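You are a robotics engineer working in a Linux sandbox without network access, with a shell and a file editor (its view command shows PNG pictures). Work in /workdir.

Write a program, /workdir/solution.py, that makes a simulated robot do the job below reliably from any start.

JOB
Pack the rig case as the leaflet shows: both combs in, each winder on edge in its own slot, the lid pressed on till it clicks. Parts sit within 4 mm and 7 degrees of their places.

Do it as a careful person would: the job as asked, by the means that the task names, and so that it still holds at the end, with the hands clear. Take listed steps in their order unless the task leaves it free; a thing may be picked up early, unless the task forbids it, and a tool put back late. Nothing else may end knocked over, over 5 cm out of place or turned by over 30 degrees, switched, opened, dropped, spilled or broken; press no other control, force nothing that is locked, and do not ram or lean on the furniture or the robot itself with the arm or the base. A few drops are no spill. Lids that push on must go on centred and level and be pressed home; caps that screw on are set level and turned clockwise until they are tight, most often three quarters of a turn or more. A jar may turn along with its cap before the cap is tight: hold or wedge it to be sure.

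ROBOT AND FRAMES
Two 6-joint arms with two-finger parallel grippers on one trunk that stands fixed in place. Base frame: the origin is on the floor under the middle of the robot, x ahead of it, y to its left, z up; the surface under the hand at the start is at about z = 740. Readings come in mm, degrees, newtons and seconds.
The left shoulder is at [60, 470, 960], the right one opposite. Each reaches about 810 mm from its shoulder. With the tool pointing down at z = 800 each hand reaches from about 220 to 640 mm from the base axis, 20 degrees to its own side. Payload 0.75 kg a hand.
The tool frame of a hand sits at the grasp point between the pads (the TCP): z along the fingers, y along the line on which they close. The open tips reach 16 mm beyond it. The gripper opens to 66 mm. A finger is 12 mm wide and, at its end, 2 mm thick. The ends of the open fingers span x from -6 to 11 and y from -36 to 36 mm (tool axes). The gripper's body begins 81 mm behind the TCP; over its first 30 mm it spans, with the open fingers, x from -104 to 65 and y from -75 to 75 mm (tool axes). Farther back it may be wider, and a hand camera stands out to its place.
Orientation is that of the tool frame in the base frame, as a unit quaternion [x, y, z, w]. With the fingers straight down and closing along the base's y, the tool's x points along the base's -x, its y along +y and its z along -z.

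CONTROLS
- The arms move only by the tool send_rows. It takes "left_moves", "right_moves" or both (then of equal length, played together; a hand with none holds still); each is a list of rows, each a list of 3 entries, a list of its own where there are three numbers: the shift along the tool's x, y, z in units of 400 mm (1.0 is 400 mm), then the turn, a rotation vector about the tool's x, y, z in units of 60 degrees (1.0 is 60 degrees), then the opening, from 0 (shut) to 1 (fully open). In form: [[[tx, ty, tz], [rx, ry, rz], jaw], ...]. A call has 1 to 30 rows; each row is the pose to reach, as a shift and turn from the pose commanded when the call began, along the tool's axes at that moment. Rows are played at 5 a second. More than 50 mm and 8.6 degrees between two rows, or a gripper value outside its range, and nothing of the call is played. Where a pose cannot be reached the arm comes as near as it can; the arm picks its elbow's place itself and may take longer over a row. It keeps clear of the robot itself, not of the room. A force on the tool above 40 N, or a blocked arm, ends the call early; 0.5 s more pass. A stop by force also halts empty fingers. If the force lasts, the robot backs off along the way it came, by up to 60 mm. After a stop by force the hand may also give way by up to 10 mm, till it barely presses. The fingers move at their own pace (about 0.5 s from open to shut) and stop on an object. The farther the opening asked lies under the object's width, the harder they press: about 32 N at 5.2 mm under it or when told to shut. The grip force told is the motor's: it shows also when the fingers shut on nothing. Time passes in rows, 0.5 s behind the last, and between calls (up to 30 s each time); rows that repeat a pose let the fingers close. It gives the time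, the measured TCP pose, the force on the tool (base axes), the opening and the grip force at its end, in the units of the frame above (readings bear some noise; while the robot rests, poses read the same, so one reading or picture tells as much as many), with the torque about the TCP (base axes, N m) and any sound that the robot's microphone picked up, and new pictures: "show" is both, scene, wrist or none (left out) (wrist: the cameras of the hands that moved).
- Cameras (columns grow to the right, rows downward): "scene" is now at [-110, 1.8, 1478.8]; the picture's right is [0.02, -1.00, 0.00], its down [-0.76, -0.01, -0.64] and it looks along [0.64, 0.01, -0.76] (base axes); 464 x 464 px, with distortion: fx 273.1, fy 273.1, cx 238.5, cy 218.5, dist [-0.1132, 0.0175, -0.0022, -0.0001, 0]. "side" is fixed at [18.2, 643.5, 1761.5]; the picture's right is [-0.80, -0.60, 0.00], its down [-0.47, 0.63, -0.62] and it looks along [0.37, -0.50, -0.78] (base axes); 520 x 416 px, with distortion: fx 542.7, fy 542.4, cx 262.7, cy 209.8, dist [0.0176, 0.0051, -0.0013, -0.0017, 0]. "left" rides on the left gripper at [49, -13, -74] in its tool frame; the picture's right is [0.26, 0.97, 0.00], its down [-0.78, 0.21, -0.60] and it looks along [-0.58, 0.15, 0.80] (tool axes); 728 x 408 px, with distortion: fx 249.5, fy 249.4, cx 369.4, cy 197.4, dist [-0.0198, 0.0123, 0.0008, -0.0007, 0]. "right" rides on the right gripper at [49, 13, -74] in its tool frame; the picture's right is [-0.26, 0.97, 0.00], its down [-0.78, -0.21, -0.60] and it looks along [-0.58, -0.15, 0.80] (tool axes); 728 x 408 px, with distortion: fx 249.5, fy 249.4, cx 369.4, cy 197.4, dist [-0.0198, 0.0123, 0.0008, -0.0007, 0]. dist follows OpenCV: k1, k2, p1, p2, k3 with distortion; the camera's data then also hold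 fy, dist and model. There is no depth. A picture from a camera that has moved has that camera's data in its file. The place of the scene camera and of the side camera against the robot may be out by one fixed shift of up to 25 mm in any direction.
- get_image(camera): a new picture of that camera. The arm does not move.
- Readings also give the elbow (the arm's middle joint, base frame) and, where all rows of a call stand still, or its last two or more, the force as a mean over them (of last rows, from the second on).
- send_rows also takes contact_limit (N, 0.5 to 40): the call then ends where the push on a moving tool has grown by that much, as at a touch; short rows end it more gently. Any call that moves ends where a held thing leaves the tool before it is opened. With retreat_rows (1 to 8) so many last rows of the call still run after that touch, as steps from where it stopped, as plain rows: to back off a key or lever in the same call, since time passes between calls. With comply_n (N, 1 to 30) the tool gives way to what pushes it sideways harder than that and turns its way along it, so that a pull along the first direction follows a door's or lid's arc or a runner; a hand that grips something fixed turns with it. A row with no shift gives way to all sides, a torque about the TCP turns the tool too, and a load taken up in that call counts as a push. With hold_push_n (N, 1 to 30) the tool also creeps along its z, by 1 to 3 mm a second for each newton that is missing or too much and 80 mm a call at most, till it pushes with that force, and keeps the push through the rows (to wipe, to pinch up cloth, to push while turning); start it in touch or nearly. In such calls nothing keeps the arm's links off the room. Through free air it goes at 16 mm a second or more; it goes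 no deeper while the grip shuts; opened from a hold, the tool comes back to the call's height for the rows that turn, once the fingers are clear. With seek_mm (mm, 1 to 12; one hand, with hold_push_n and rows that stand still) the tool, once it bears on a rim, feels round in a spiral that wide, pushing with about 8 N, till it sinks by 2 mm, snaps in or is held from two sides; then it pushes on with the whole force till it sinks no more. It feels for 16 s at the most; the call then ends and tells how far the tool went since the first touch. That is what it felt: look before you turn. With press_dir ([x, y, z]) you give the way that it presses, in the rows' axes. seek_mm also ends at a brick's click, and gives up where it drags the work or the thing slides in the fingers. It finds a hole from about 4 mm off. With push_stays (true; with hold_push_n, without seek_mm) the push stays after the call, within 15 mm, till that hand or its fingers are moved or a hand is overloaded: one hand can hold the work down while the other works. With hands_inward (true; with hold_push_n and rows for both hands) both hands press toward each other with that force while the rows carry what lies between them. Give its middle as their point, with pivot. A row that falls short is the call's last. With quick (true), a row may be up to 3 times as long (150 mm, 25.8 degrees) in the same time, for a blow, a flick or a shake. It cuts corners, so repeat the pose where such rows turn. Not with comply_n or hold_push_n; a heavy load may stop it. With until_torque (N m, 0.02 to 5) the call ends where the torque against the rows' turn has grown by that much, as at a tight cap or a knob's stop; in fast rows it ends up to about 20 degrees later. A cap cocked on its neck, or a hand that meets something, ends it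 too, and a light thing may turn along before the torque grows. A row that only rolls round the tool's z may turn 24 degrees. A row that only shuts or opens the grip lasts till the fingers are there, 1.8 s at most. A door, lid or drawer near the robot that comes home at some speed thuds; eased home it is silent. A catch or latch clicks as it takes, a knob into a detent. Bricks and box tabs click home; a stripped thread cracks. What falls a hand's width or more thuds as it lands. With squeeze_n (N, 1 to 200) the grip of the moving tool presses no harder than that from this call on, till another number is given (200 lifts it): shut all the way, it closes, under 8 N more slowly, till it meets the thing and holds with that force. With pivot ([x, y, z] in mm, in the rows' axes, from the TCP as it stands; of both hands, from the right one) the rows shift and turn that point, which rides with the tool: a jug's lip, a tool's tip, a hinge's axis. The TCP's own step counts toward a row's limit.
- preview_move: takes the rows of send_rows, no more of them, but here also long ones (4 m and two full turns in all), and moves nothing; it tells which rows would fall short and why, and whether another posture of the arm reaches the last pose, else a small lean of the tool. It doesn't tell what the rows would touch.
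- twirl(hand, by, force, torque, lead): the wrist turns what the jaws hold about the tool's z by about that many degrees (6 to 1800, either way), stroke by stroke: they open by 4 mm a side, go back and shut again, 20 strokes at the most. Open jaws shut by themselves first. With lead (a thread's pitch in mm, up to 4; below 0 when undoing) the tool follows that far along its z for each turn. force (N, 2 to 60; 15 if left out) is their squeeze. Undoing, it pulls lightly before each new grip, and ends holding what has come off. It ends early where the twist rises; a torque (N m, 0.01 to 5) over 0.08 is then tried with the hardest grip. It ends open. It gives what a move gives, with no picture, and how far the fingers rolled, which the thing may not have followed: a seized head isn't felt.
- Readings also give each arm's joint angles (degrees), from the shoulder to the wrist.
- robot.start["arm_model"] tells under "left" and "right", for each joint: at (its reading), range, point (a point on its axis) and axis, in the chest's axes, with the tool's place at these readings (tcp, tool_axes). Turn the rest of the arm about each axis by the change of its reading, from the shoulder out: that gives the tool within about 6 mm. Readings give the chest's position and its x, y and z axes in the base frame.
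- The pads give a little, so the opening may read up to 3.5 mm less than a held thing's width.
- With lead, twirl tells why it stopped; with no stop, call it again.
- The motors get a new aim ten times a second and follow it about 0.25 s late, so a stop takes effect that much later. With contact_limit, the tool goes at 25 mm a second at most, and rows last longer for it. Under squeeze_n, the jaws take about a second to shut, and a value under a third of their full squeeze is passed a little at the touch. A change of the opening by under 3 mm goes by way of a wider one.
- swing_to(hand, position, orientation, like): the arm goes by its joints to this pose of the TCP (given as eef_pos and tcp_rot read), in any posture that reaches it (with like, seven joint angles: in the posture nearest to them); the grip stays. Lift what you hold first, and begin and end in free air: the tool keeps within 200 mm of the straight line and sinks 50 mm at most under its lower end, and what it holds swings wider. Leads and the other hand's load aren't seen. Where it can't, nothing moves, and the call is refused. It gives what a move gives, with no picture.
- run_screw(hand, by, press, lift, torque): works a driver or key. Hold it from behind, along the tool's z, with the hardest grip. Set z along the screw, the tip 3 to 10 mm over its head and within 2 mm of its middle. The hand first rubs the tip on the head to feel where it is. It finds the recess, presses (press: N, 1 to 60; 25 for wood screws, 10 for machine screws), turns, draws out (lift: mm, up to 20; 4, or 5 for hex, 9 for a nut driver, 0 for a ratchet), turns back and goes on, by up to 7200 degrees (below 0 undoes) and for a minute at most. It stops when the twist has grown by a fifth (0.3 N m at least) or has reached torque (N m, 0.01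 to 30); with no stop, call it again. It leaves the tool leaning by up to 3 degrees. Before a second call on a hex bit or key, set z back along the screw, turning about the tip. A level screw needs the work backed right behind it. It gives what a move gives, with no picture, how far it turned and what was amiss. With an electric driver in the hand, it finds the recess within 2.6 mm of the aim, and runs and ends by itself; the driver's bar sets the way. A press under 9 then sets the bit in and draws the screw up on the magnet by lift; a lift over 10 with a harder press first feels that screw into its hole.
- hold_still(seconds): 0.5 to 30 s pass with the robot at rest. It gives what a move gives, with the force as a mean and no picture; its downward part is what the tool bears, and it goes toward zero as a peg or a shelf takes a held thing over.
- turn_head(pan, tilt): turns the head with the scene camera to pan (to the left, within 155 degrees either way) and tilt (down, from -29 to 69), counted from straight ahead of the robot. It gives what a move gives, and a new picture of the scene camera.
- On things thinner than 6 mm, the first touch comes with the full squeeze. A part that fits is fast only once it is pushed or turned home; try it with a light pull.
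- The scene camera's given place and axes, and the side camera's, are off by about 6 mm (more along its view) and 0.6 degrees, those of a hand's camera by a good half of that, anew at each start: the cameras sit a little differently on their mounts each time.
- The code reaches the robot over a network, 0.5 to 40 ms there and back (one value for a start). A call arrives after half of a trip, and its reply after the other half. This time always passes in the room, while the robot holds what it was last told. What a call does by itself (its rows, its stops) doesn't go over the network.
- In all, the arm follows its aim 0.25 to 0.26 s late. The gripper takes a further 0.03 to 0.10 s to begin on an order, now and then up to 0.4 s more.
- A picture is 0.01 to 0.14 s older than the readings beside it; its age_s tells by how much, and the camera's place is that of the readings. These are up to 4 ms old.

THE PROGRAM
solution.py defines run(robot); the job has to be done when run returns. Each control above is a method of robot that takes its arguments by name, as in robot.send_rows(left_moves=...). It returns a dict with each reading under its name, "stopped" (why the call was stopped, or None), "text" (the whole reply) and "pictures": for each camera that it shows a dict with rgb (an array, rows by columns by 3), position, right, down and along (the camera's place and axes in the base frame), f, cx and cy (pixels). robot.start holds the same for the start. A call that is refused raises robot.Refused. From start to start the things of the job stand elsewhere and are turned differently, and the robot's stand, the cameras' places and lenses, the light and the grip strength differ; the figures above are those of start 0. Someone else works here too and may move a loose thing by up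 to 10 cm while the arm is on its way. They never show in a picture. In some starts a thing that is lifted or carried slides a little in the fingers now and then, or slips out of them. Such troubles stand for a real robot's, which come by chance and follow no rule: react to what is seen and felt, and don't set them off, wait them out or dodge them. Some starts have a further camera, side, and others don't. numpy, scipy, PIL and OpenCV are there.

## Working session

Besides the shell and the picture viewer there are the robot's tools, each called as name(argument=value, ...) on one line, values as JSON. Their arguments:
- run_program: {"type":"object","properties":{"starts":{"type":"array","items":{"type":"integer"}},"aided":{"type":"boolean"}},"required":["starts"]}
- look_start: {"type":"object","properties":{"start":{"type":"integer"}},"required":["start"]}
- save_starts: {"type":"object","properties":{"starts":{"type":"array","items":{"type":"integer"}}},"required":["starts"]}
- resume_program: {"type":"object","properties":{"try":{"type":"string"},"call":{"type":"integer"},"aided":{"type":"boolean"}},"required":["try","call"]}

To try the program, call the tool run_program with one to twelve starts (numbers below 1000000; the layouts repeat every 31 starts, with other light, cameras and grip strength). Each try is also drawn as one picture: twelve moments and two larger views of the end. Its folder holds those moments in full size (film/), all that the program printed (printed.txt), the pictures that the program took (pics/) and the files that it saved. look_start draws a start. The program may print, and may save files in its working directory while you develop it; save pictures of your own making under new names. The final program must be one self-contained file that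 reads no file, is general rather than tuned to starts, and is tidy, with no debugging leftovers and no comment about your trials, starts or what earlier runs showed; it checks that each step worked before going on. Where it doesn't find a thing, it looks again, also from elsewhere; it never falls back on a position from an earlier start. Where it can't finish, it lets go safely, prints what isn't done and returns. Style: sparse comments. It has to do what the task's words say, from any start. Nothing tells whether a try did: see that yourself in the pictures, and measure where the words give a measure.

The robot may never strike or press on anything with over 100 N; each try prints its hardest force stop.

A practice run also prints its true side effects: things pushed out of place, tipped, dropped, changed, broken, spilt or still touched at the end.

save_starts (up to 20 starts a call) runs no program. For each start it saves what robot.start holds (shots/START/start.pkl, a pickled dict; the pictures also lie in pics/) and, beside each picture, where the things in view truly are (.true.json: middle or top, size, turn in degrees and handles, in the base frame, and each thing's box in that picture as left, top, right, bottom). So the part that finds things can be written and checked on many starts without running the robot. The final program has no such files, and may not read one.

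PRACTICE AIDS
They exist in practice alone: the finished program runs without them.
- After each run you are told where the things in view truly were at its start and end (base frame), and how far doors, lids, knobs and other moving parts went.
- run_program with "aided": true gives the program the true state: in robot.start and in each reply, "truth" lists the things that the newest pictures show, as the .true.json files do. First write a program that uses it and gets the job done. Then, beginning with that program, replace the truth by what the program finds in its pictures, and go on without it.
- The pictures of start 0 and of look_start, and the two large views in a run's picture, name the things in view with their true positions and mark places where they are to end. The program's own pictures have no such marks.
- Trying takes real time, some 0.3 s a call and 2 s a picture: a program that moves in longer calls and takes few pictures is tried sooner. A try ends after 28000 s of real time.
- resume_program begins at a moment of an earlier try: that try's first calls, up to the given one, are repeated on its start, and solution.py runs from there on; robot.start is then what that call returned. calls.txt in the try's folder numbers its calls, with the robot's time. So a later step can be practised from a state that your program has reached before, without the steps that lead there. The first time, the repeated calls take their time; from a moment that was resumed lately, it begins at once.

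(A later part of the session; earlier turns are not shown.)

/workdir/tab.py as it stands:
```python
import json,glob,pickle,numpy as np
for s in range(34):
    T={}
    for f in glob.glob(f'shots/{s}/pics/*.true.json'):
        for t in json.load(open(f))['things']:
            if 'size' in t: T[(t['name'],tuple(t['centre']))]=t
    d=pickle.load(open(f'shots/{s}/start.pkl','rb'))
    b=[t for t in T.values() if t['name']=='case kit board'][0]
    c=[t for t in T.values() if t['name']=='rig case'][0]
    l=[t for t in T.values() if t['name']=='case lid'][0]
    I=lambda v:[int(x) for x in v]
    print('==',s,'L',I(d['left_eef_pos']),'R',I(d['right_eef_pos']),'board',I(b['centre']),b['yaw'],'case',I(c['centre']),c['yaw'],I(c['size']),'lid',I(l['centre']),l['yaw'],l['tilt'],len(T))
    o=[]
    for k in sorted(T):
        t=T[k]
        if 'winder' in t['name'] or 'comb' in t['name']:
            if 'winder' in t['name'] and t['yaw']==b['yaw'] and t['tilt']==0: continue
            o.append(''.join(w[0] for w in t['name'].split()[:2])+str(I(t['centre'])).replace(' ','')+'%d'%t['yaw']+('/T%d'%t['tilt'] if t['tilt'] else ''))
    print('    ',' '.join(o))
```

View /workdir/v/side1.png

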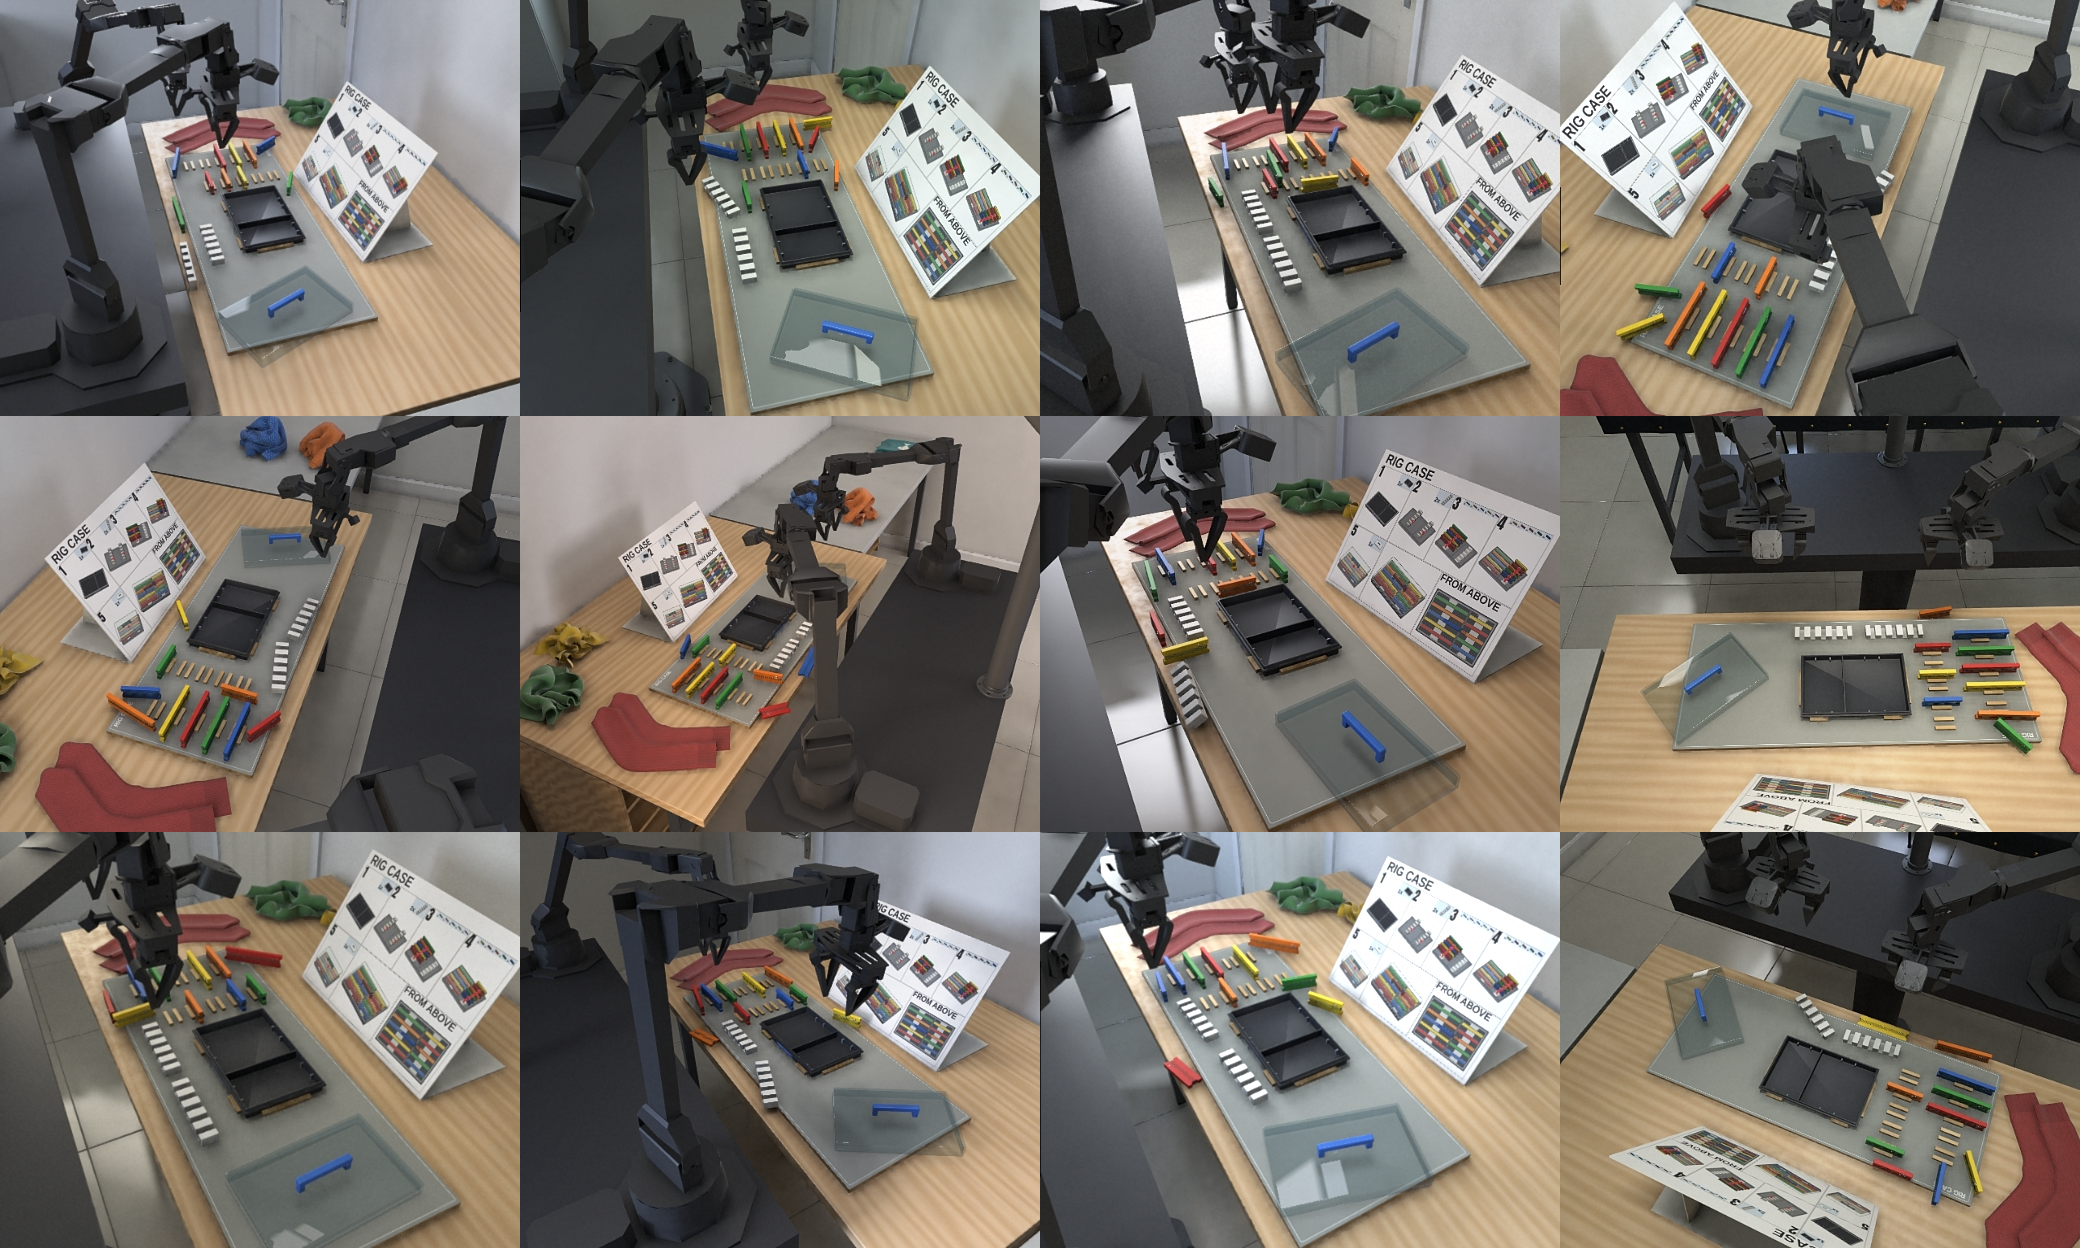

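```bash
cd /workdir; sed -i "s/b=\[t for t in T.values() if t\['name'\]=='case kit board'\]\[0\]/b=[t for t in T.values() if t['name']=='rig case'][0]/; s/'board',I(b\['centre'\]),b\['yaw'\],//; s/range(34)/range(8,34)/; s/I(c\['size'\]),//" tab.py; python3 tab.py; cat shots/*/pics/*.true.json | grep -o '"name": "[^"]*"' | sort | uniq -c; grep -o '{"name": "red boot sock[^}]*}' shots/1/pics/*.true.json | head -2
```

```text
== 8 L [443, 329, 991] R [287, -39, 1053] case [507, 45, 764] -90.0 lid [454, -281, 777] 27.0 0 14
     lg[652,250,755]93 ly[540,377,767]-86 sb[602,345,767]103 so[307,274,755]-100 sy[410,110,767]90 sc[364,-21,760]0 sc[364,151,760]0
== 9 L [336, 109, 1002] R [401, -257, 1025] case [507, -55, 764] -90.0 lid [495, -361, 777] 163.0 0 15
     lo[564,311,767]-7 ly[404,0,767]-85 sb[298,95,745]-95/T90 sg[618,235,767]140 sr[295,252,745]72/T90 sc[300,-165,748]-179 sc[629,-66,760]-9
== 10 L [355, 219, 1025] R [338, -103, 985] case [557, -5, 764] -90.0 lid [567, -338, 777] 24.0 0 15
     lb[386,323,767]86 lo[701,172,755]-89 sb[724,294,755]99 sr[387,218,767]-15 sc[349,34,748]-176 sc[428,57,760]-167
== 11 L [278, 82, 1052] R [313, -164, 1037] case [457, -55, 764] -90.0 lid [490, -357, 777] 164.0 0 15
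     lr[495,103,767]0 sb[623,275,745]-105/T90 sg[276,295,767]116 sr[243,96,745]-74/T90 sc[314,-121,760]0 sc[314,51,760]0
== 12 L [290, 8, 1047] R [335, -249, 1090] case [457, -105, 764] -90.0 lid [410, -438, 777] 21.0 0 15
     lb[297,220,767]75 lg[260,-21,755]-89 sb[578,243,767]34 sg[576,17,767]66 sc[247,-225,755]179/T90 sc[314,-171,760]0
== 13 L [445, 263, 997] R [280, -73, 1061] case [507, 45, 764] -90.0 lid [509, -259, 777] 151.0 0 15
     lb[345,339,767]-34 sg[397,146,767]91 so[624,176,767]73 sr[609,330,767]-119 sy[638,400,767]-178 sc[338,166,760]-160 sc[364,-21,760]0
== 14 L [349, 57, 984] R [354, -222, 1070] case [507, -105, 764] -90.0 lid [426, -414, 777] -164.0 0 15
     lb[348,217,767]-99 lg[445,147,767]86 sb[628,240,767]57 sg[302,107,755]-84 so[623,71,767]90 sy[519,50,767]175 sc[364,-171,760]0 sc[364,1,760]0
== 15 L [346, 73, 963] R [416, -246, 1009] case [507, -105, 764] -90.0 lid [482, -360, 777] 0.0 0 15
     sg[641,185,767]14 sr[640,-43,767]77 sy[630,256,767]-134 sc[334,-187,760]-16 sc[364,1,760]0
== 16 L [375, 650, 1001] R [356, -216, 995] case [557, -155, 764] -90.0 lid [530, -470, 777] 24.0 0 15
     lo[657,186,767]-15 sb[662,133,767]16 so[462,68,767]-1 sr[384,129,767]-120 sy[680,-114,767]129 sc[398,-207,760]175 sc[404,-40,760]-166
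== 17 L [335, 115, 1049] R [354, -221, 1042] case [507, -55, 764] -90.0 lid [469, -377, 777] -157.0 0 15
     lb[293,27,745]97/T90 sb[640,156,767]-72 so[361,161,767]-168 sr[292,252,748]-125/T103 sc[364,-121,760]0 sc[364,51,760]0
== 18 L [342, 241, 1026] R [345, -77, 1031] case [507, 45, 764] -90.0 lid [492, -291, 777] 96.0 0 15
     lg[338,309,767]-96 sb[616,368,767]62 so[492,204,767]179 sr[308,146,755]-91 sy[332,41,767]1 sc[305,-55,755]-5/T33 sc[364,151,760]0
== 19 L [352, 36, 992] R [367, -309, 1045] case [507, -155, 764] -90.0 lid [499, -488, 777] 130.0 0 15
     lo[589,169,767]-93 sg[634,169,767]-140 so[308,61,755]-80 sy[487,34,767]90 sc[364,-221,760]0 sc[364,-49,760]0
== 20 L [318, 154, 1052] R [313, -164, 1057] case [507, -55, 764] -90.0 lid [477, -339, 777] 3.0 0 15
     lr[651,253,766]151/T11 sr[313,228,755]87 sy[348,163,767]-175 sc[364,-121,760]0 sc[364,51,760]0
== 21 L [352, 33, 962] R [420, -364, 1012] case [507, -155, 764] -90.0 lid [492, -472, 777] 145.0 0 15
     lo[606,155,767]-82 lr[345,165,767]-102 so[295,17,745]109/T90 sy[641,-137,767]-69 sc[334,-238,760]-22 sc[364,-49,760]0
== 22 L [326, 138, 1002] R [268, -108, 1074] case [507, -55, 764] -90.0 lid [454, -353, 777] 164.0 0 15
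     lo[647,271,766]-32/T12 ly[546,225,767]-89 sb[341,228,767]-97 sg[620,92,767]166 sr[296,-31,745]-74/T90 sy[632,-3,767]-59 sc[372,88,760]5 sc[387,-109,760]-176
== 23 L [330, 126, 992] R [323, -145, 1055] case [507, -5, 764] -90.0 lid [446, -352, 777] 42.0 0 15
     lo[299,284,755]-85 ly[307,83,745]-90/T90 sb[628,311,767]4 sr[639,215,767]91 sy[579,369,767]30 sc[349,-87,760]147 sc[368,73,760]4
== 24 L [311, 170, 1088] R [271, -102, 1067] case [507, -55, 764] -90.0 lid [530, -297, 777] -172.0 0 15
     lb[293,248,745]103/T90 lg[432,192,767]95 sb[669,248,745]75/T90 sg[655,42,755]91 sr[293,78,755]92 sy[367,303,767]68 sc[356,100,760]-175 sc[364,-93,760]160
== 25 L [324, 142, 1038] R [279, -76, 963] case [557, -5, 764] -90.0 lid [508, -284, 777] 50.0 0 15
     lb[347,318,755]-89 lg[406,291,767]103 sb[679,104,767]-111 sg[678,303,767]-74 sc[355,-23,755]-175/T32 sc[414,101,760]0
== 26 L [353, 3, 961] R [383, -300, 1027] case [507, -155, 764] -90.0 lid [562, -425, 777] 79.0 0 15
     lb[326,138,767]78 lg[405,159,767]80 sb[664,-182,745]86/T90 sg[630,28,767]-96 sr[300,-60,755]92 sy[649,150,766]175/T16 sc[359,-365,760]-129 sc[364,-49,760]0
== 27 L [360, 211, 1015] R [340, -97, 1027] case [557, -5, 764] -90.0 lid [529, -334, 777] -55.0 0 15
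     lo[344,264,745]-83/T90 ly[641,356,767]-176 sb[689,90,767]74 sg[673,255,767]113 sr[354,66,745]89/T90 sy[581,147,767]-1 sc[400,-43,760]-120 sc[414,101,760]0
== 28 L [310, 171, 1083] R [279, -75, 1029] case [507, -5, 764] -90.0 lid [520, -329, 777] -174.0 0 15
     lo[666,238,745]94/T90 sb[587,365,767]25 sg[618,96,767]-98 so[297,200,745]-92/T90 sc[344,-88,760]-145 sc[364,101,760]0
== 29 L [311, 734, 1076] R [336, -109, 964] case [557, -5, 764] -90.0 lid [503, -319, 777] 115.0 0 15
     lb[597,329,767]-91 lo[714,337,764]-162/T8 sg[688,236,767]82 sr[376,213,767]-2 sy[659,62,767]-98 sc[394,71,760]-141 sc[400,-81,760]-24
== 30 L [326, 137, 1006] R [278, -77, 964] case [557, -5, 764] -90.0 lid [491, -330, 777] -107.0 0 15
     lb[357,352,755]92 lo[699,307,766]-26/T11 ly[613,249,767]178 sb[417,232,767]-32 sg[681,85,767]82 sr[629,173,767]91 sy[705,217,755]87 sc[404,-89,760]26 sc[414,101,760]0
== 31 L [307, 177, 1078] R [342, -88, 1006] case [557, -5, 764] -90.0 lid [539, -291, 777] -169.0 0 15
     lb[409,284,767]-81 lo[347,313,745]99/T90 sb[678,351,767]39 sg[662,265,767]-107 sr[357,2,755]92 sc[388,126,760]-19 sc[414,-71,760]0
== 32 L [316, 158, 1091] R [376, -182, 997] case [507, -55, 764] -90.0 lid [564, -345, 777] -79.0 0 15
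     sb[627,249,767]-83 sg[617,104,767]12 so[384,123,767]-84 sc[327,-114,760]-178 sc[328,117,760]-168
== 33 L [353, 24, 962] R [365, -303, 1068] case [507, -155, 764] -90.0 lid [480, -444, 777] -21.0 0 15
     lb[344,156,767]121 sb[670,196,751]-116/T101 so[375,-170,767]103 sr[375,57,767]17 sc[311,-110,755]-178/T38 sc[630,-126,760]6
    132 "name": "case kit board"
    136 "name": "case lid"
    136 "name": "long blue winder"
    136 "name": "long green winder"
    136 "name": "long orange winder"
    136 "name": "long red winder"
    136 "name": "long yellow winder"
     76 "name": "red boot sock"
    136 "name": "rig case"
    136 "name": "short blue winder"
    136 "name": "short green winder"
    136 "name": "short orange winder"
    136 "name": "short red winder"
    136 "name": "short yellow winder"
    272 "name": "slotted comb"
shots/1/pics/000_left.true.json:{"name": "red boot sock", "centre": [527.0, 494.0, 745.0], "corners": [[334.0, 478.0, 743.0], [370.0, 415.0, 752.0], [704.0, 446.0, 748.0], [693.0, 503.0, 746.0]], "top_z": 756.0, "own_corners": [[708.0, 450.0, 748.0], [534.0, 578.0, 743.0], [334.0, 478.0, 743.0], [370.0, 415.0, 752.0]], "lies_open": 1.0, "neck": [555.0, 483.0, 746.0], "box": [143, 43, 273, 250]}
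shots/1/pics/000_right.true.json:{"name": "red boot sock", "centre": [527.0, 494.0, 745.0], "corners": [[334.0, 478.0, 743.0], [370.0, 415.0, 752.0], [704.0, 446.0, 748.0], [693.0, 503.0, 746.0]], "top_z": 756.0, "own_corners": [[708.0, 450.0, 748.0], [534.0, 578.0, 743.0], [334.0, 478.0, 743.0], [370.0, 415.0, 752.0]], "lies_open": 1.0, "neck": [555.0, 483.0, 746.0]}
```

View /workdir/v/side2.png

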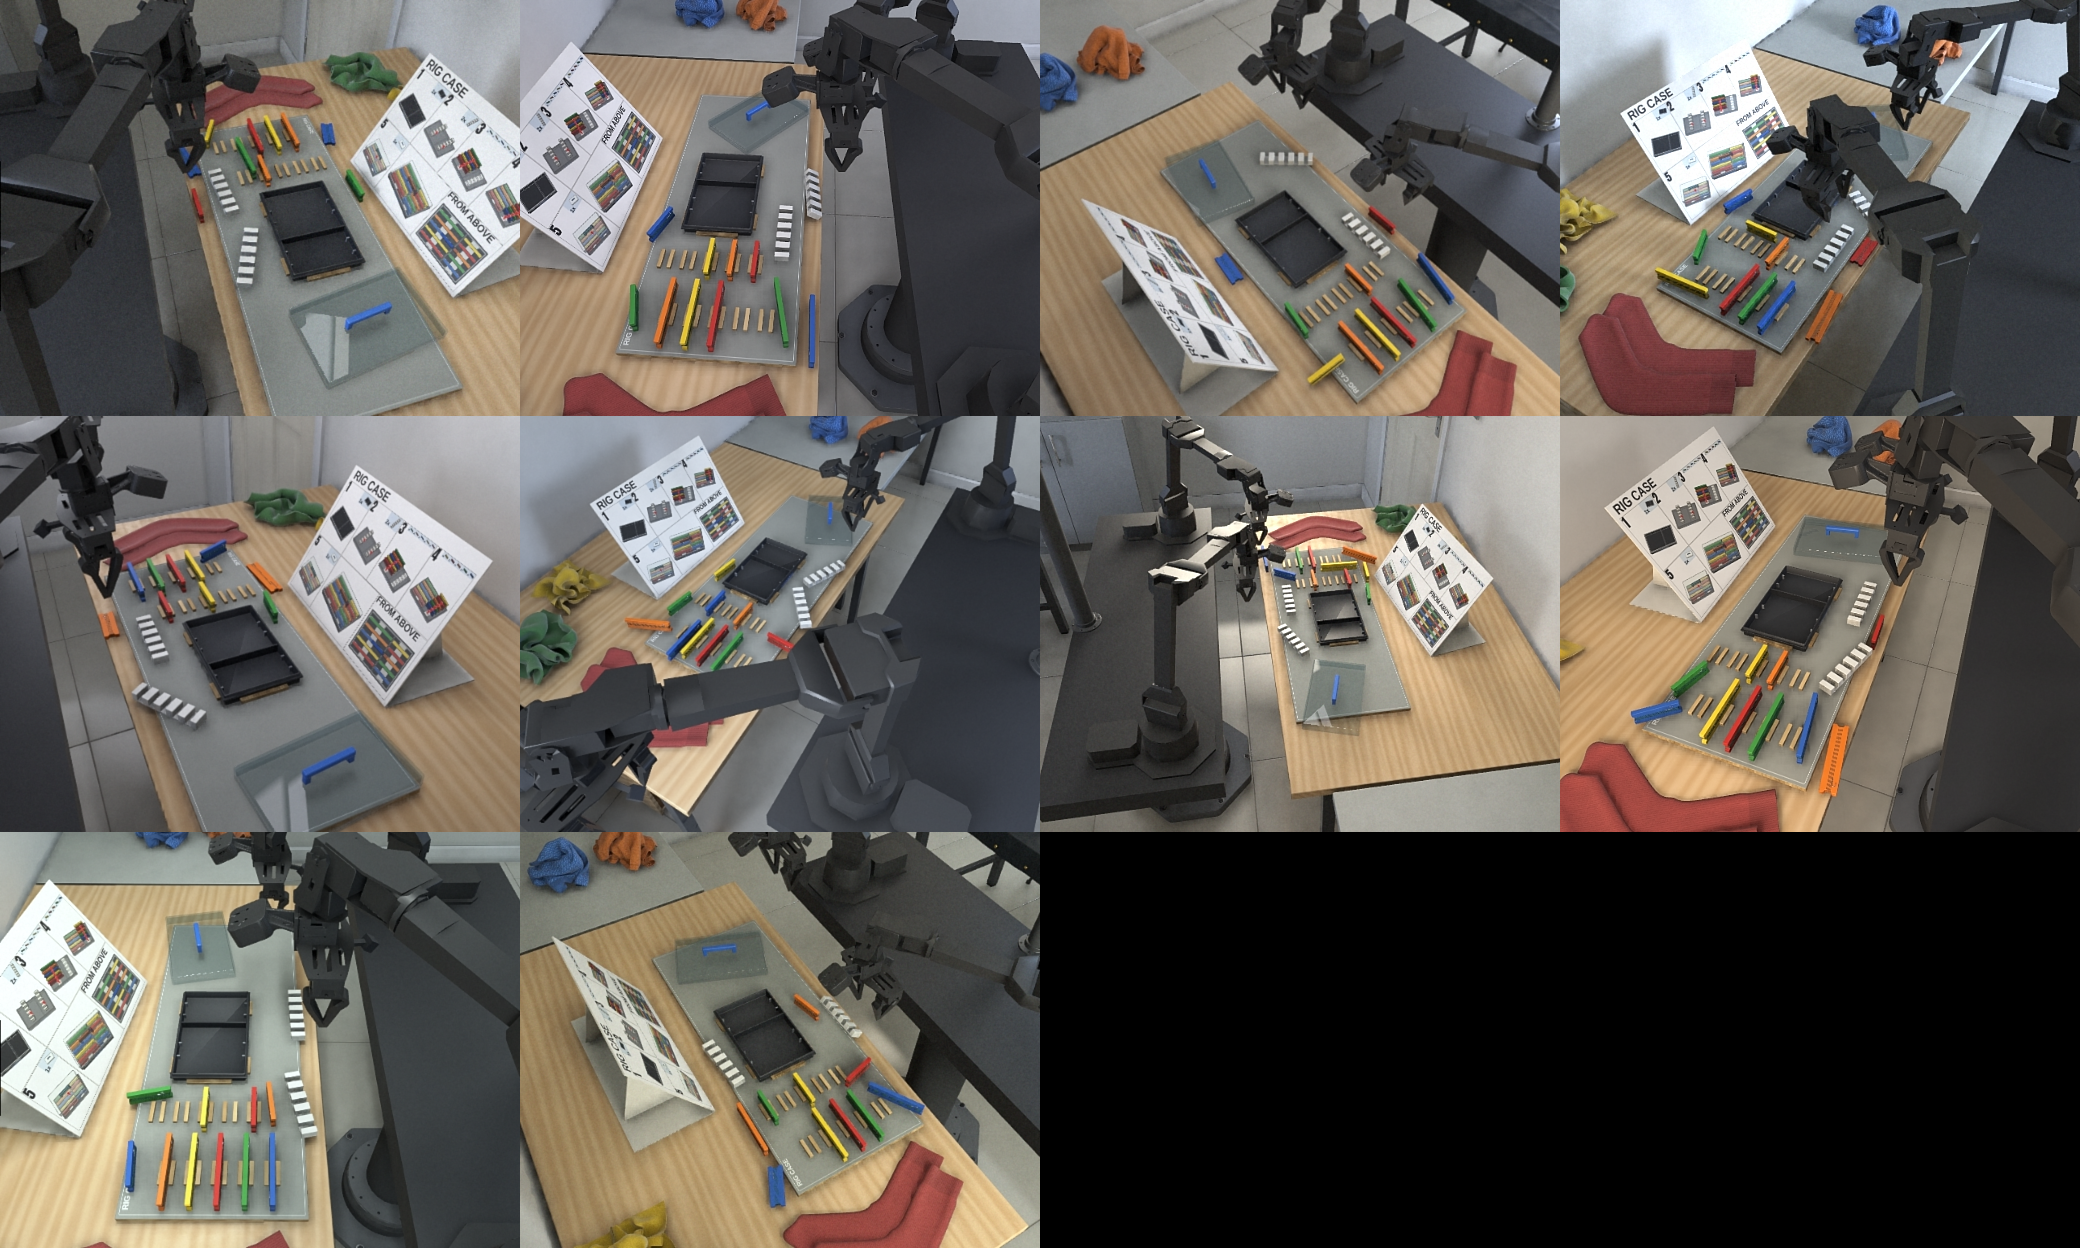

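```bash
cd /workdir; cat > solution.py <<'E'
import numpy as np, pickle, time, os
from scipy.spatial.transform import Rotation as Rot
def ori(yaw,pitch,roll=0):
    R0=np.diag([-1.,1,-1])
    return Rot.from_euler('z',yaw,degrees=True).as_matrix()@R0@Rot.from_euler('x',roll,degrees=True).as_matrix()@Rot.from_euler('y',pitch,degrees=True).as_matrix()
def run(robot):
    log=[]
    print(os.getcwd(),os.cpu_count(),[a for a in dir(robot) if a[0]!='_'])
    def rec(tag,r,full=False):
        log.append((tag,r))
        if full: print(tag,list(r.keys()),'\n',r['text'])
    def swing(h,p,R,full=False):
        t=time.time()
        try:
            r=robot.swing_to(hand=h,position=list(map(float,p)),orientation=list(Rot.from_matrix(R).as_quat()))
        except robot.Refused as e:
            print('refused',p,e); return
        rec('swing',r,full)
        t1=time.time()
        print(h,p,'->',r[h+'_eef_pos'],np.round(Rot.from_matrix(Rot.from_quat(r[h+'_tcp_rot']).as_matrix()@R.T).as_rotvec(degrees=True),1),r[h+'_joint angles'],r[h+'_ft_force'],r['t'])
        r=robot.get_image(camera=h); rec('img',r,full)
        print('  real',round(t1-t,2),round(time.time()-t1,2))
    rec('prev',robot.preview_move(right_moves=[[[0,0,0],[0,0,0],1]]),True)
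    rec('prev',robot.preview_move(right_moves=[[[-1,0,0],[0,0,0],1]]),True)
    rec('rows',robot.send_rows(right_moves=[[[0,0,0],[0,0,0],1]]*3),True)
    swing('right',[420,-100,900],ori(0,0),True)
    swing('right',[460,-120,820],ori(0,0))
    swing('right',[480,-120,850],ori(-90,20))
    swing('right',[507,-100,850],ori(-90,30))
    swing('right',[507,-100,815],ori(-90,25))
    swing('right',[330,-114,850],ori(-90,25))
    swing('right',[330,-114,805],ori(-90,20))
    swing('right',[300,-114,830],ori(0,0))
    swing('right',[310,-114,795],ori(0,0))
    swing('right',[480,-345,860],ori(0,0))
    swing('right',[440,-345,810],ori(0,-20))
    swing('right',[600,-130,900],ori(0,-35))
    swing('left',[400,257,900],ori(0,0))
    swing('left',[340,257,810],ori(0,-15))
    swing('left',[320,257,780],ori(0,-30))
    swing('left',[340,123,830],ori(0,-15))
    swing('left',[384,130,830],ori(90,25))
    rec('img',robot.get_image(camera='side'))
    rec('img',robot.get_image(camera='scene'))
    pickle.dump(log,open('log.pkl','wb'))
E
```

```text
(no output)
```

run_program(starts=[1], aided=true)

```text
start 1: the program ran to its end; ended at 27 s after 39 calls; force stops 0; side effects: none; picture: runs/004_start1/film.png
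truly, at the start (base frame, mm): slotted comb middle [328.0, 117.0, 760.0], turned -168.0 degrees; long red winder middle [474.0, 257.0, 767.0], turned -90.0 degrees; long yellow winder middle [520.0, 257.0, 767.0], turned -90.0 degrees; long blue winder middle [382.0, 257.0, 767.0], turned -90.0 degrees; long orange winder middle [566.0, 257.0, 767.0], turned -90.0 degrees; long green winder middle [428.0, 257.0, 767.0], turned -90.0 degrees; slotted comb middle [327.0, -114.0, 760.0], turned -178.0 degrees; short blue winder middle [627.0, 249.0, 767.0], turned -83.0 degrees; short green winder middle [617.0, 104.0, 767.0], turned 12.0 degrees; short orange winder middle [384.0, 123.0, 767.0], turned -84.0 degrees; short red winder middle [416.0, 135.0, 767.0], turned -90.0 degrees; short yellow winder middle [508.0, 135.0, 767.0], turned -90.0 degrees; case lid middle [564.0, -345.0, 777.0], turned -79.0 degrees; rig case middle [507.0, -55.0, 764.0], turned -90.0 degrees; case kit board middle [482.0, -55.0, 750.0], turned -90.0 degrees; red boot sock middle [527.0, 494.0, 745.0], its own corners (two of the hem, then the upper outer ends) [[708.0, 450.0, 748.0], [534.0, 578.0, 743.0], [334.0, 478.0, 743.0], [370.0, 415.0, 752.0]], the middle of its top edge [555.0, 483.0, 746.0], 100% lying open
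truly, at the end (base frame, mm): slotted comb middle [328.0, 117.0, 760.0], turned -168.0 degrees; long red winder middle [474.0, 257.0, 767.0], turned -90.0 degrees; long yellow winder middle [520.0, 257.0, 767.0], turned -90.0 degrees; long blue winder middle [382.0, 257.0, 767.0], turned -90.0 degrees; long orange winder middle [566.0, 257.0, 767.0], turned -90.0 degrees; long green winder middle [428.0, 257.0, 767.0], turned -90.0 degrees; slotted comb middle [377.0, -164.0, 760.0], turned 180.0 degrees; short blue winder middle [627.0, 249.0, 767.0], turned -83.0 degrees; short green winder middle [617.0, 104.0, 767.0], turned 12.0 degrees; short orange winder middle [384.0, 123.0, 767.0], turned -84.0 degrees; short red winder middle [416.0, 135.0, 767.0], turned -90.0 degrees; short yellow winder middle [508.0, 135.0, 767.0], turned -90.0 degrees; case lid middle [564.0, -345.0, 777.0], turned -79.0 degrees; rig case middle [507.0, -55.0, 764.0], turned -90.0 degrees; case kit board middle [482.0, -55.0, 750.0], turned -90.0 degrees; case leaflet middle [805.0, -39.0, 873.0], turned -98.0 degrees
 0. ] [45.7, 36.1, 0.0, 68.2, 0.1, 77.0, 45.5] [-9.5, -10.1, -0.2] 2.5
img ['stopped', 'text', 'taken', 'truth', 'pictures'] 
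 taken
  real 1.15 1.56
right [460, -120, 820] -> [455.3, -122.5, 814.8] [-0.8  1.  -0.2] [41.3, 44.9, 0.0, 67.8, 0.1, 68.5, 41.4] [-10.0, -8.6, 2.8] 3.4
  real 0.77 1.25
right [480, -120, 850] -> [473.8, -122.9, 823.7] [-1.8  2.3  0.6] [34.0, 40.8, 0.0, 75.9, 19.8, 56.5, 113.8] [13.7, 9.8, -4.0] 5.1
  real 1.59 1.7
right [507, -100, 850] -> [503.2, -102.3, 842.0] [-1.1  0.9  0.2] [31.3, 43.0, 0.0, 71.0, 30.9, 55.0, 105.8] [-12.8, -6.5, 1.7] 6.2
  real 1.09 1.1
right [507, -100, 815] -> [502.4, -103.3, 807.9] [-0.6  1.2  0.3] [32.5, 46.9, 0.0, 69.1, 26.3, 54.3, 108.7] [-11.4, -8.0, 3.1] 7.0
  real 0.94 1.03
right [330, -114, 850] -> [328.2, -117.8, 833.2] [-1.5  1.6  0.4] [44.9, 21.2, 0.0, 111.1, 31.1, 35.8, 111.2] [7.7, 7.1, -4.1] 8.7
  real 1.63 1.05
right [330, -114, 805] -> [327.0, -118.8, 801.5] [-0.5  1.   0. ] [46.5, 25.6, 0.0, 110.3, 26.3, 33.1, 115.9] [-5.5, -7.4, 2.5] 9.6
  real 1.06 1.08
right [300, -114, 830] -> [298.2, -117.6, 824.9] [-0.5  0.3 -0.7] [55.9, 26.2, 0.0, 100.2, 0.1, 54.2, 56.5] [-5.6, -8.8, 0.8] 11.1
  real 1.17 1.42
right [310, -114, 795] -> [305.6, -117.8, 791.7] [-0.7  0.3 -0.3] [55.2, 30.8, 0.0, 99.8, 0.0, 50.2, 55.4] [-6.0, -6.2, 3.5] 12.0
  real 0.77 0.96
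right [480, -345, 860] -> [471.9, -345.7, 838.5] [-0.8  2.9 -0.1] [16.8, 26.9, 0.0, 96.0, 0.1, 60.2, 16.8] [0.0, 0.8, -6.2] 13.5
  real 1.24 1.19
right [440, -345, 810] -> [435.1, -348.2, 795.7] [-1.   2.3 -0.2] [21.7, 19.3, 0.0, 123.0, -19.3, 22.7, 38.5] [8.7, 2.9, -6.9] 15.0
  real 1.47 1.15
right [600, -130, 900] -> [597.5, -132.7, 890.8] [-0.7  1.2  0. ] [38.5, 44.9, 0.0, 59.3, -26.8, 51.7, 50.6] [-13.2, -12.0, -0.1] 17.1
  real 2.0 1.5
left [400, 257, 900] -> [400.9, 257.8, 899.6] [0.1 0.2 0.1] [31.9, 14.9, 0.0, 101.9, 0.1, 63.5, 31.9] [1.7, -0.7, 5.2] 19.3
  real 1.73 1.25
left [340, 257, 810] -> [338.0, 260.4, 799.4] [1.3 1.7 0.4] [42.7, 15.2, 0.0, 128.0, -20.6, 29.5, 60.2] [8.0, -6.4, -4.7] 20.7
  real 1.24 1.22
left [320, 257, 780] -> [321.2, 256.2, 780.1] [ 0.  -0.1  0.4] [53.1, 17.6, 0.0, 138.7, -79.6, 24.1, 128.0] [1.9, -2.3, 4.9] 22.7
  real 1.46 1.48
left [340, 123, 830] -> [338.1, 128.0, 825.3] [0.7 0.4 0.3] [56.5, 24.8, 0.0, 104.2, -17.9, 44.9, 68.7] [-5.4, 10.2, 1.3] 24.6
  real 1.46 1.14
left [384, 130, 830] -> [382.3, 130.8, 827.5] [ 0.6  0.  -0.9] [38.4, 25.9, 0.0, 104.5, 31.7, 38.6, 104.3] [-1.4, 1.0, 3.4] 26.4
  real 1.21 1.16
```

```bash
cd /workdir/runs/004_start1; ls . pics film | tr '\n' ' '; head -c 3800 printed.txt; head -5 calls.txt; python3 -c "
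import cv2,numpy as np,glob
fs=sorted(glob.glob('pics/*right.png'))[1:]+sorted(glob.glob('pics/*left.png'))[1:]
ims=[cv2.imread(f)[::-1,::-1] for f in fs]
while len(ims)<18: ims.append(ims[0]*0)
for k in range(2):
    cv2.imwrite(f'/workdir/v/a{k}.png',np.vstack([np.hstack(ims[k*9+i*3:k*9+i*3+3]) for i in range(3)]))
"
```

```text
.: calls.txt film film.png log.pkl pics printed.txt solution.py  film: 00_0s.png 01_5s.png 02_5s.png 03_11s.png 04_11s.png 05_17s.png 06_17s.png 07_23s.png 08_23s.png 09_26s.png 10_26s.png 11_27s.png  pics: 000_left.json 000_left.png 000_right.json 000_right.png 000_scene.json 000_scene.png 000_side.json 000_side.png 005_right.json 005_right.png 007_right.json 007_right.png 010_right.json 010_right.png 012_right.json 012_right.png 014_right.json 014_right.png 016_right.json 016_right.png 018_right.json 018_right.png 021_right.json 021_right.png 023_right.json 023_right.png 025_right.json 025_right.png 027_right.json 027_right.png 030_right.json 030_right.png 032_left.json 032_left.png 034_left.json 034_left.png 037_left.json 037_left.png 039_left.json 039_left.png 041_left.json 041_left.png 042_side.json 042_side.png 043_scene.json 043_scene.png /workdir/runs/004_start1 2 ['Refused', 'start']
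prev ['stopped', 'text', 'every row is in reach', 'truth', 'pictures'] 
 every row is in reach
prev ['stopped', 'text', 'right hand would fall short', 'truth', 'pictures'] 
 right hand would fall short: row 1 (row 1: the arm is stretched; short by 231.0 mm and 0.0 degrees; no clear posture reaches the last pose from here)
rows ['stopped', 'text', 't', 'left_eef_pos', 'left_tcp_rot', 'left_ft_force', 'left_mean force', 'left_ft_torque', 'left_grip_width', 'left_grip_force', 'left_joint angles', 'left_elbow', 'right_eef_pos', 'right_tcp_rot', 'right_ft_force', 'right_mean force', 'right_ft_torque', 'right_grip_width', 'right_grip_force', 'right_joint angles', 'right_elbow', "right joints allow a turn about the tool's z of", 'chest position', 'chest axes', 'head pan, tilt', 'truth', 'pictures'] 
 t: 1.2
left_eef_pos: [328.1, 716.2, 1041.1]
left_tcp_rot: [0.0, 1.0, -0.01, -0.015]
left_ft_force: [2.2, 2.5, 2.6]
left_mean force: [1.77, 2.12, 2.07]
left_ft_torque: [-0.22, 0.08, 0.0]
left_grip_width: 65.9
left_grip_force: 0.1
left_joint angles: [-42.4, 2.4, 0.0, 90.8, -0.3, 89.0, -42.4]
left_elbow: [112.8, 517.8, 1256.9]
right_eef_pos: [365.7, -202.5, 1018.5]
right_tcp_rot: [-0.001, 1.0, -0.003, -0.005]
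right_ft_force: [-3.2, -0.3, -1.6]
right_mean force: [-0.89, -0.23, -0.46]
right_ft_torque: [0.08, -0.23, -0.03]
right_grip_width: 65.9
right_grip_force: 0.0
right_joint angles: [41.1, 9.8, 0.0, 85.4, 0.2, 85.5, 41.0]
right_elbow: [142.7, -398.1, 1244.9]
right joints allow a turn about the tool's z of: [130.0, -210.0]
chest position: [-0.0, 0.0, 959.9]
chest axes: [[1.0, 0.0, 0.0], [0.0, 1.0, 0.0], [0.0, 0.0, 1.0]]
head pan, tilt: [-10.6, 47.8]
swing ['stopped', 'text', 't', 'left_eef_pos', 'left_tcp_rot', 'left_ft_force', 'left_ft_torque', 'left_grip_width', 'left_grip_force', 'left_joint angles', 'left_elbow', 'right_eef_pos', 'right_tcp_rot', 'right_ft_force', 'right_ft_torque', 'right_grip_width', 'right_grip_force', 'right_joint angles', 'right_elbow', 'chest position', 'chest axes', 'head pan, tilt', 'truth', 'pictures'] 
 t: 2.5
left_eef_pos: [328.1, 716.1, 1041.0]
left_tcp_rot: [0.0, 1.0, -0.01, -0.015]
left_ft_force: [1.4, 3.3, 1.6]
left_ft_torque: [-0.15, 0.06, -0.04]
left_grip_width: 65.9
left_grip_force: 0.0
left_joint angles: [-42.4, 2.4, 0.0, 90.8, -0.3, 89.0, -42.4]
left_elbow: [112.8, 517.8, 1256.9]
right_eef_pos: [417.1, -104.1, 894.1]
right_tcp_rot: [0.0, 1.0, -0.007, -0.008]
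right_ft_force: [-9.5, -10.1, -0.2]
right_ft_torque: [-0.14, 0.24, 0.05]
right_grip_width: 65.9
right_grip_force: 0.1
right_joint angles: [45.7, 36.1, 0.0, 68.2, 0.1, 77.0, 45.5]
right_elbow: [217.0, -308.9, 1166.9]
chest position: [-0.0, 0.0, 959.9]
chest axes: [[1.0, 0.0, 0.0], [0.0, 1.0, 0.0], [0.0, 0.0, 1.0]]
head pan, tilt: [-10.6, 47.8]
right [420, -100, 900] -> [417.1, -104.1, 894.1] [-0.8  0.9  0. ] [45.7, 36.1, 0.0, 68.2, 0.1, 77.0, 45.5] [-9.5, -10.1, -0.2] 2.5
img ['stopped', 'text', 'taken', 'truth', 'pictures'] 
 taken
  real 1.15 1.56
right [460, -120, 820] -> [455.3, -122.5, 814.8] [-0.8  1.  -0.2] [41.3, 44.9, 0.0, 67.8, 0.1, 68.5, 41.4] [-10.0, -8.6, 2.8] 3.4
  real 0.77 1.25
right [480, -120, 850] -> [473.8, -122.9, 823.7] [-1.8  2.3  0.6] [34.0, 40.8, 0.0, 75.9, 19.8, 56.5, 113.8] [13.7, 9.8, -4.0] 5.1
  real 1.59 1.7
right [507, -100, 850] -> [503.2, -102.3, 842.0] [-1.1  0.9  0.2] [31.3, 43.0, 0.0, 71.0, 30.9, 55.0, 105.8] [-12.8, -6.5, 1.7] 6.2
  real 1.09 1.1
right [507, -100, 815] -> [502.4, -103.3, 807.9] [-0.6  1.2  0.3] [32.5, 46.9, 0.0, 69.1, 26.3, 54.3, 108.7] [-11.4, -8.0, 3.1] 7.0
  real 0.94 1.03
right [330, -114, 850] -> [328.2, -117.8, 833.2] [-1.5  1.6  0.4] [44.9, 21.2, 0.0, 111.1, 31.1, 35.8, 111.2] [7.7, 7.1, -4.1] 8.7
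  real 1.63 1.05
right [330, -114, 805] -> [3271 0.1 s preview_move
2 0.1 s preview_move
3 1.2 s send_rows
4 2.5 s swing_to
5 2.5 s get_image
```

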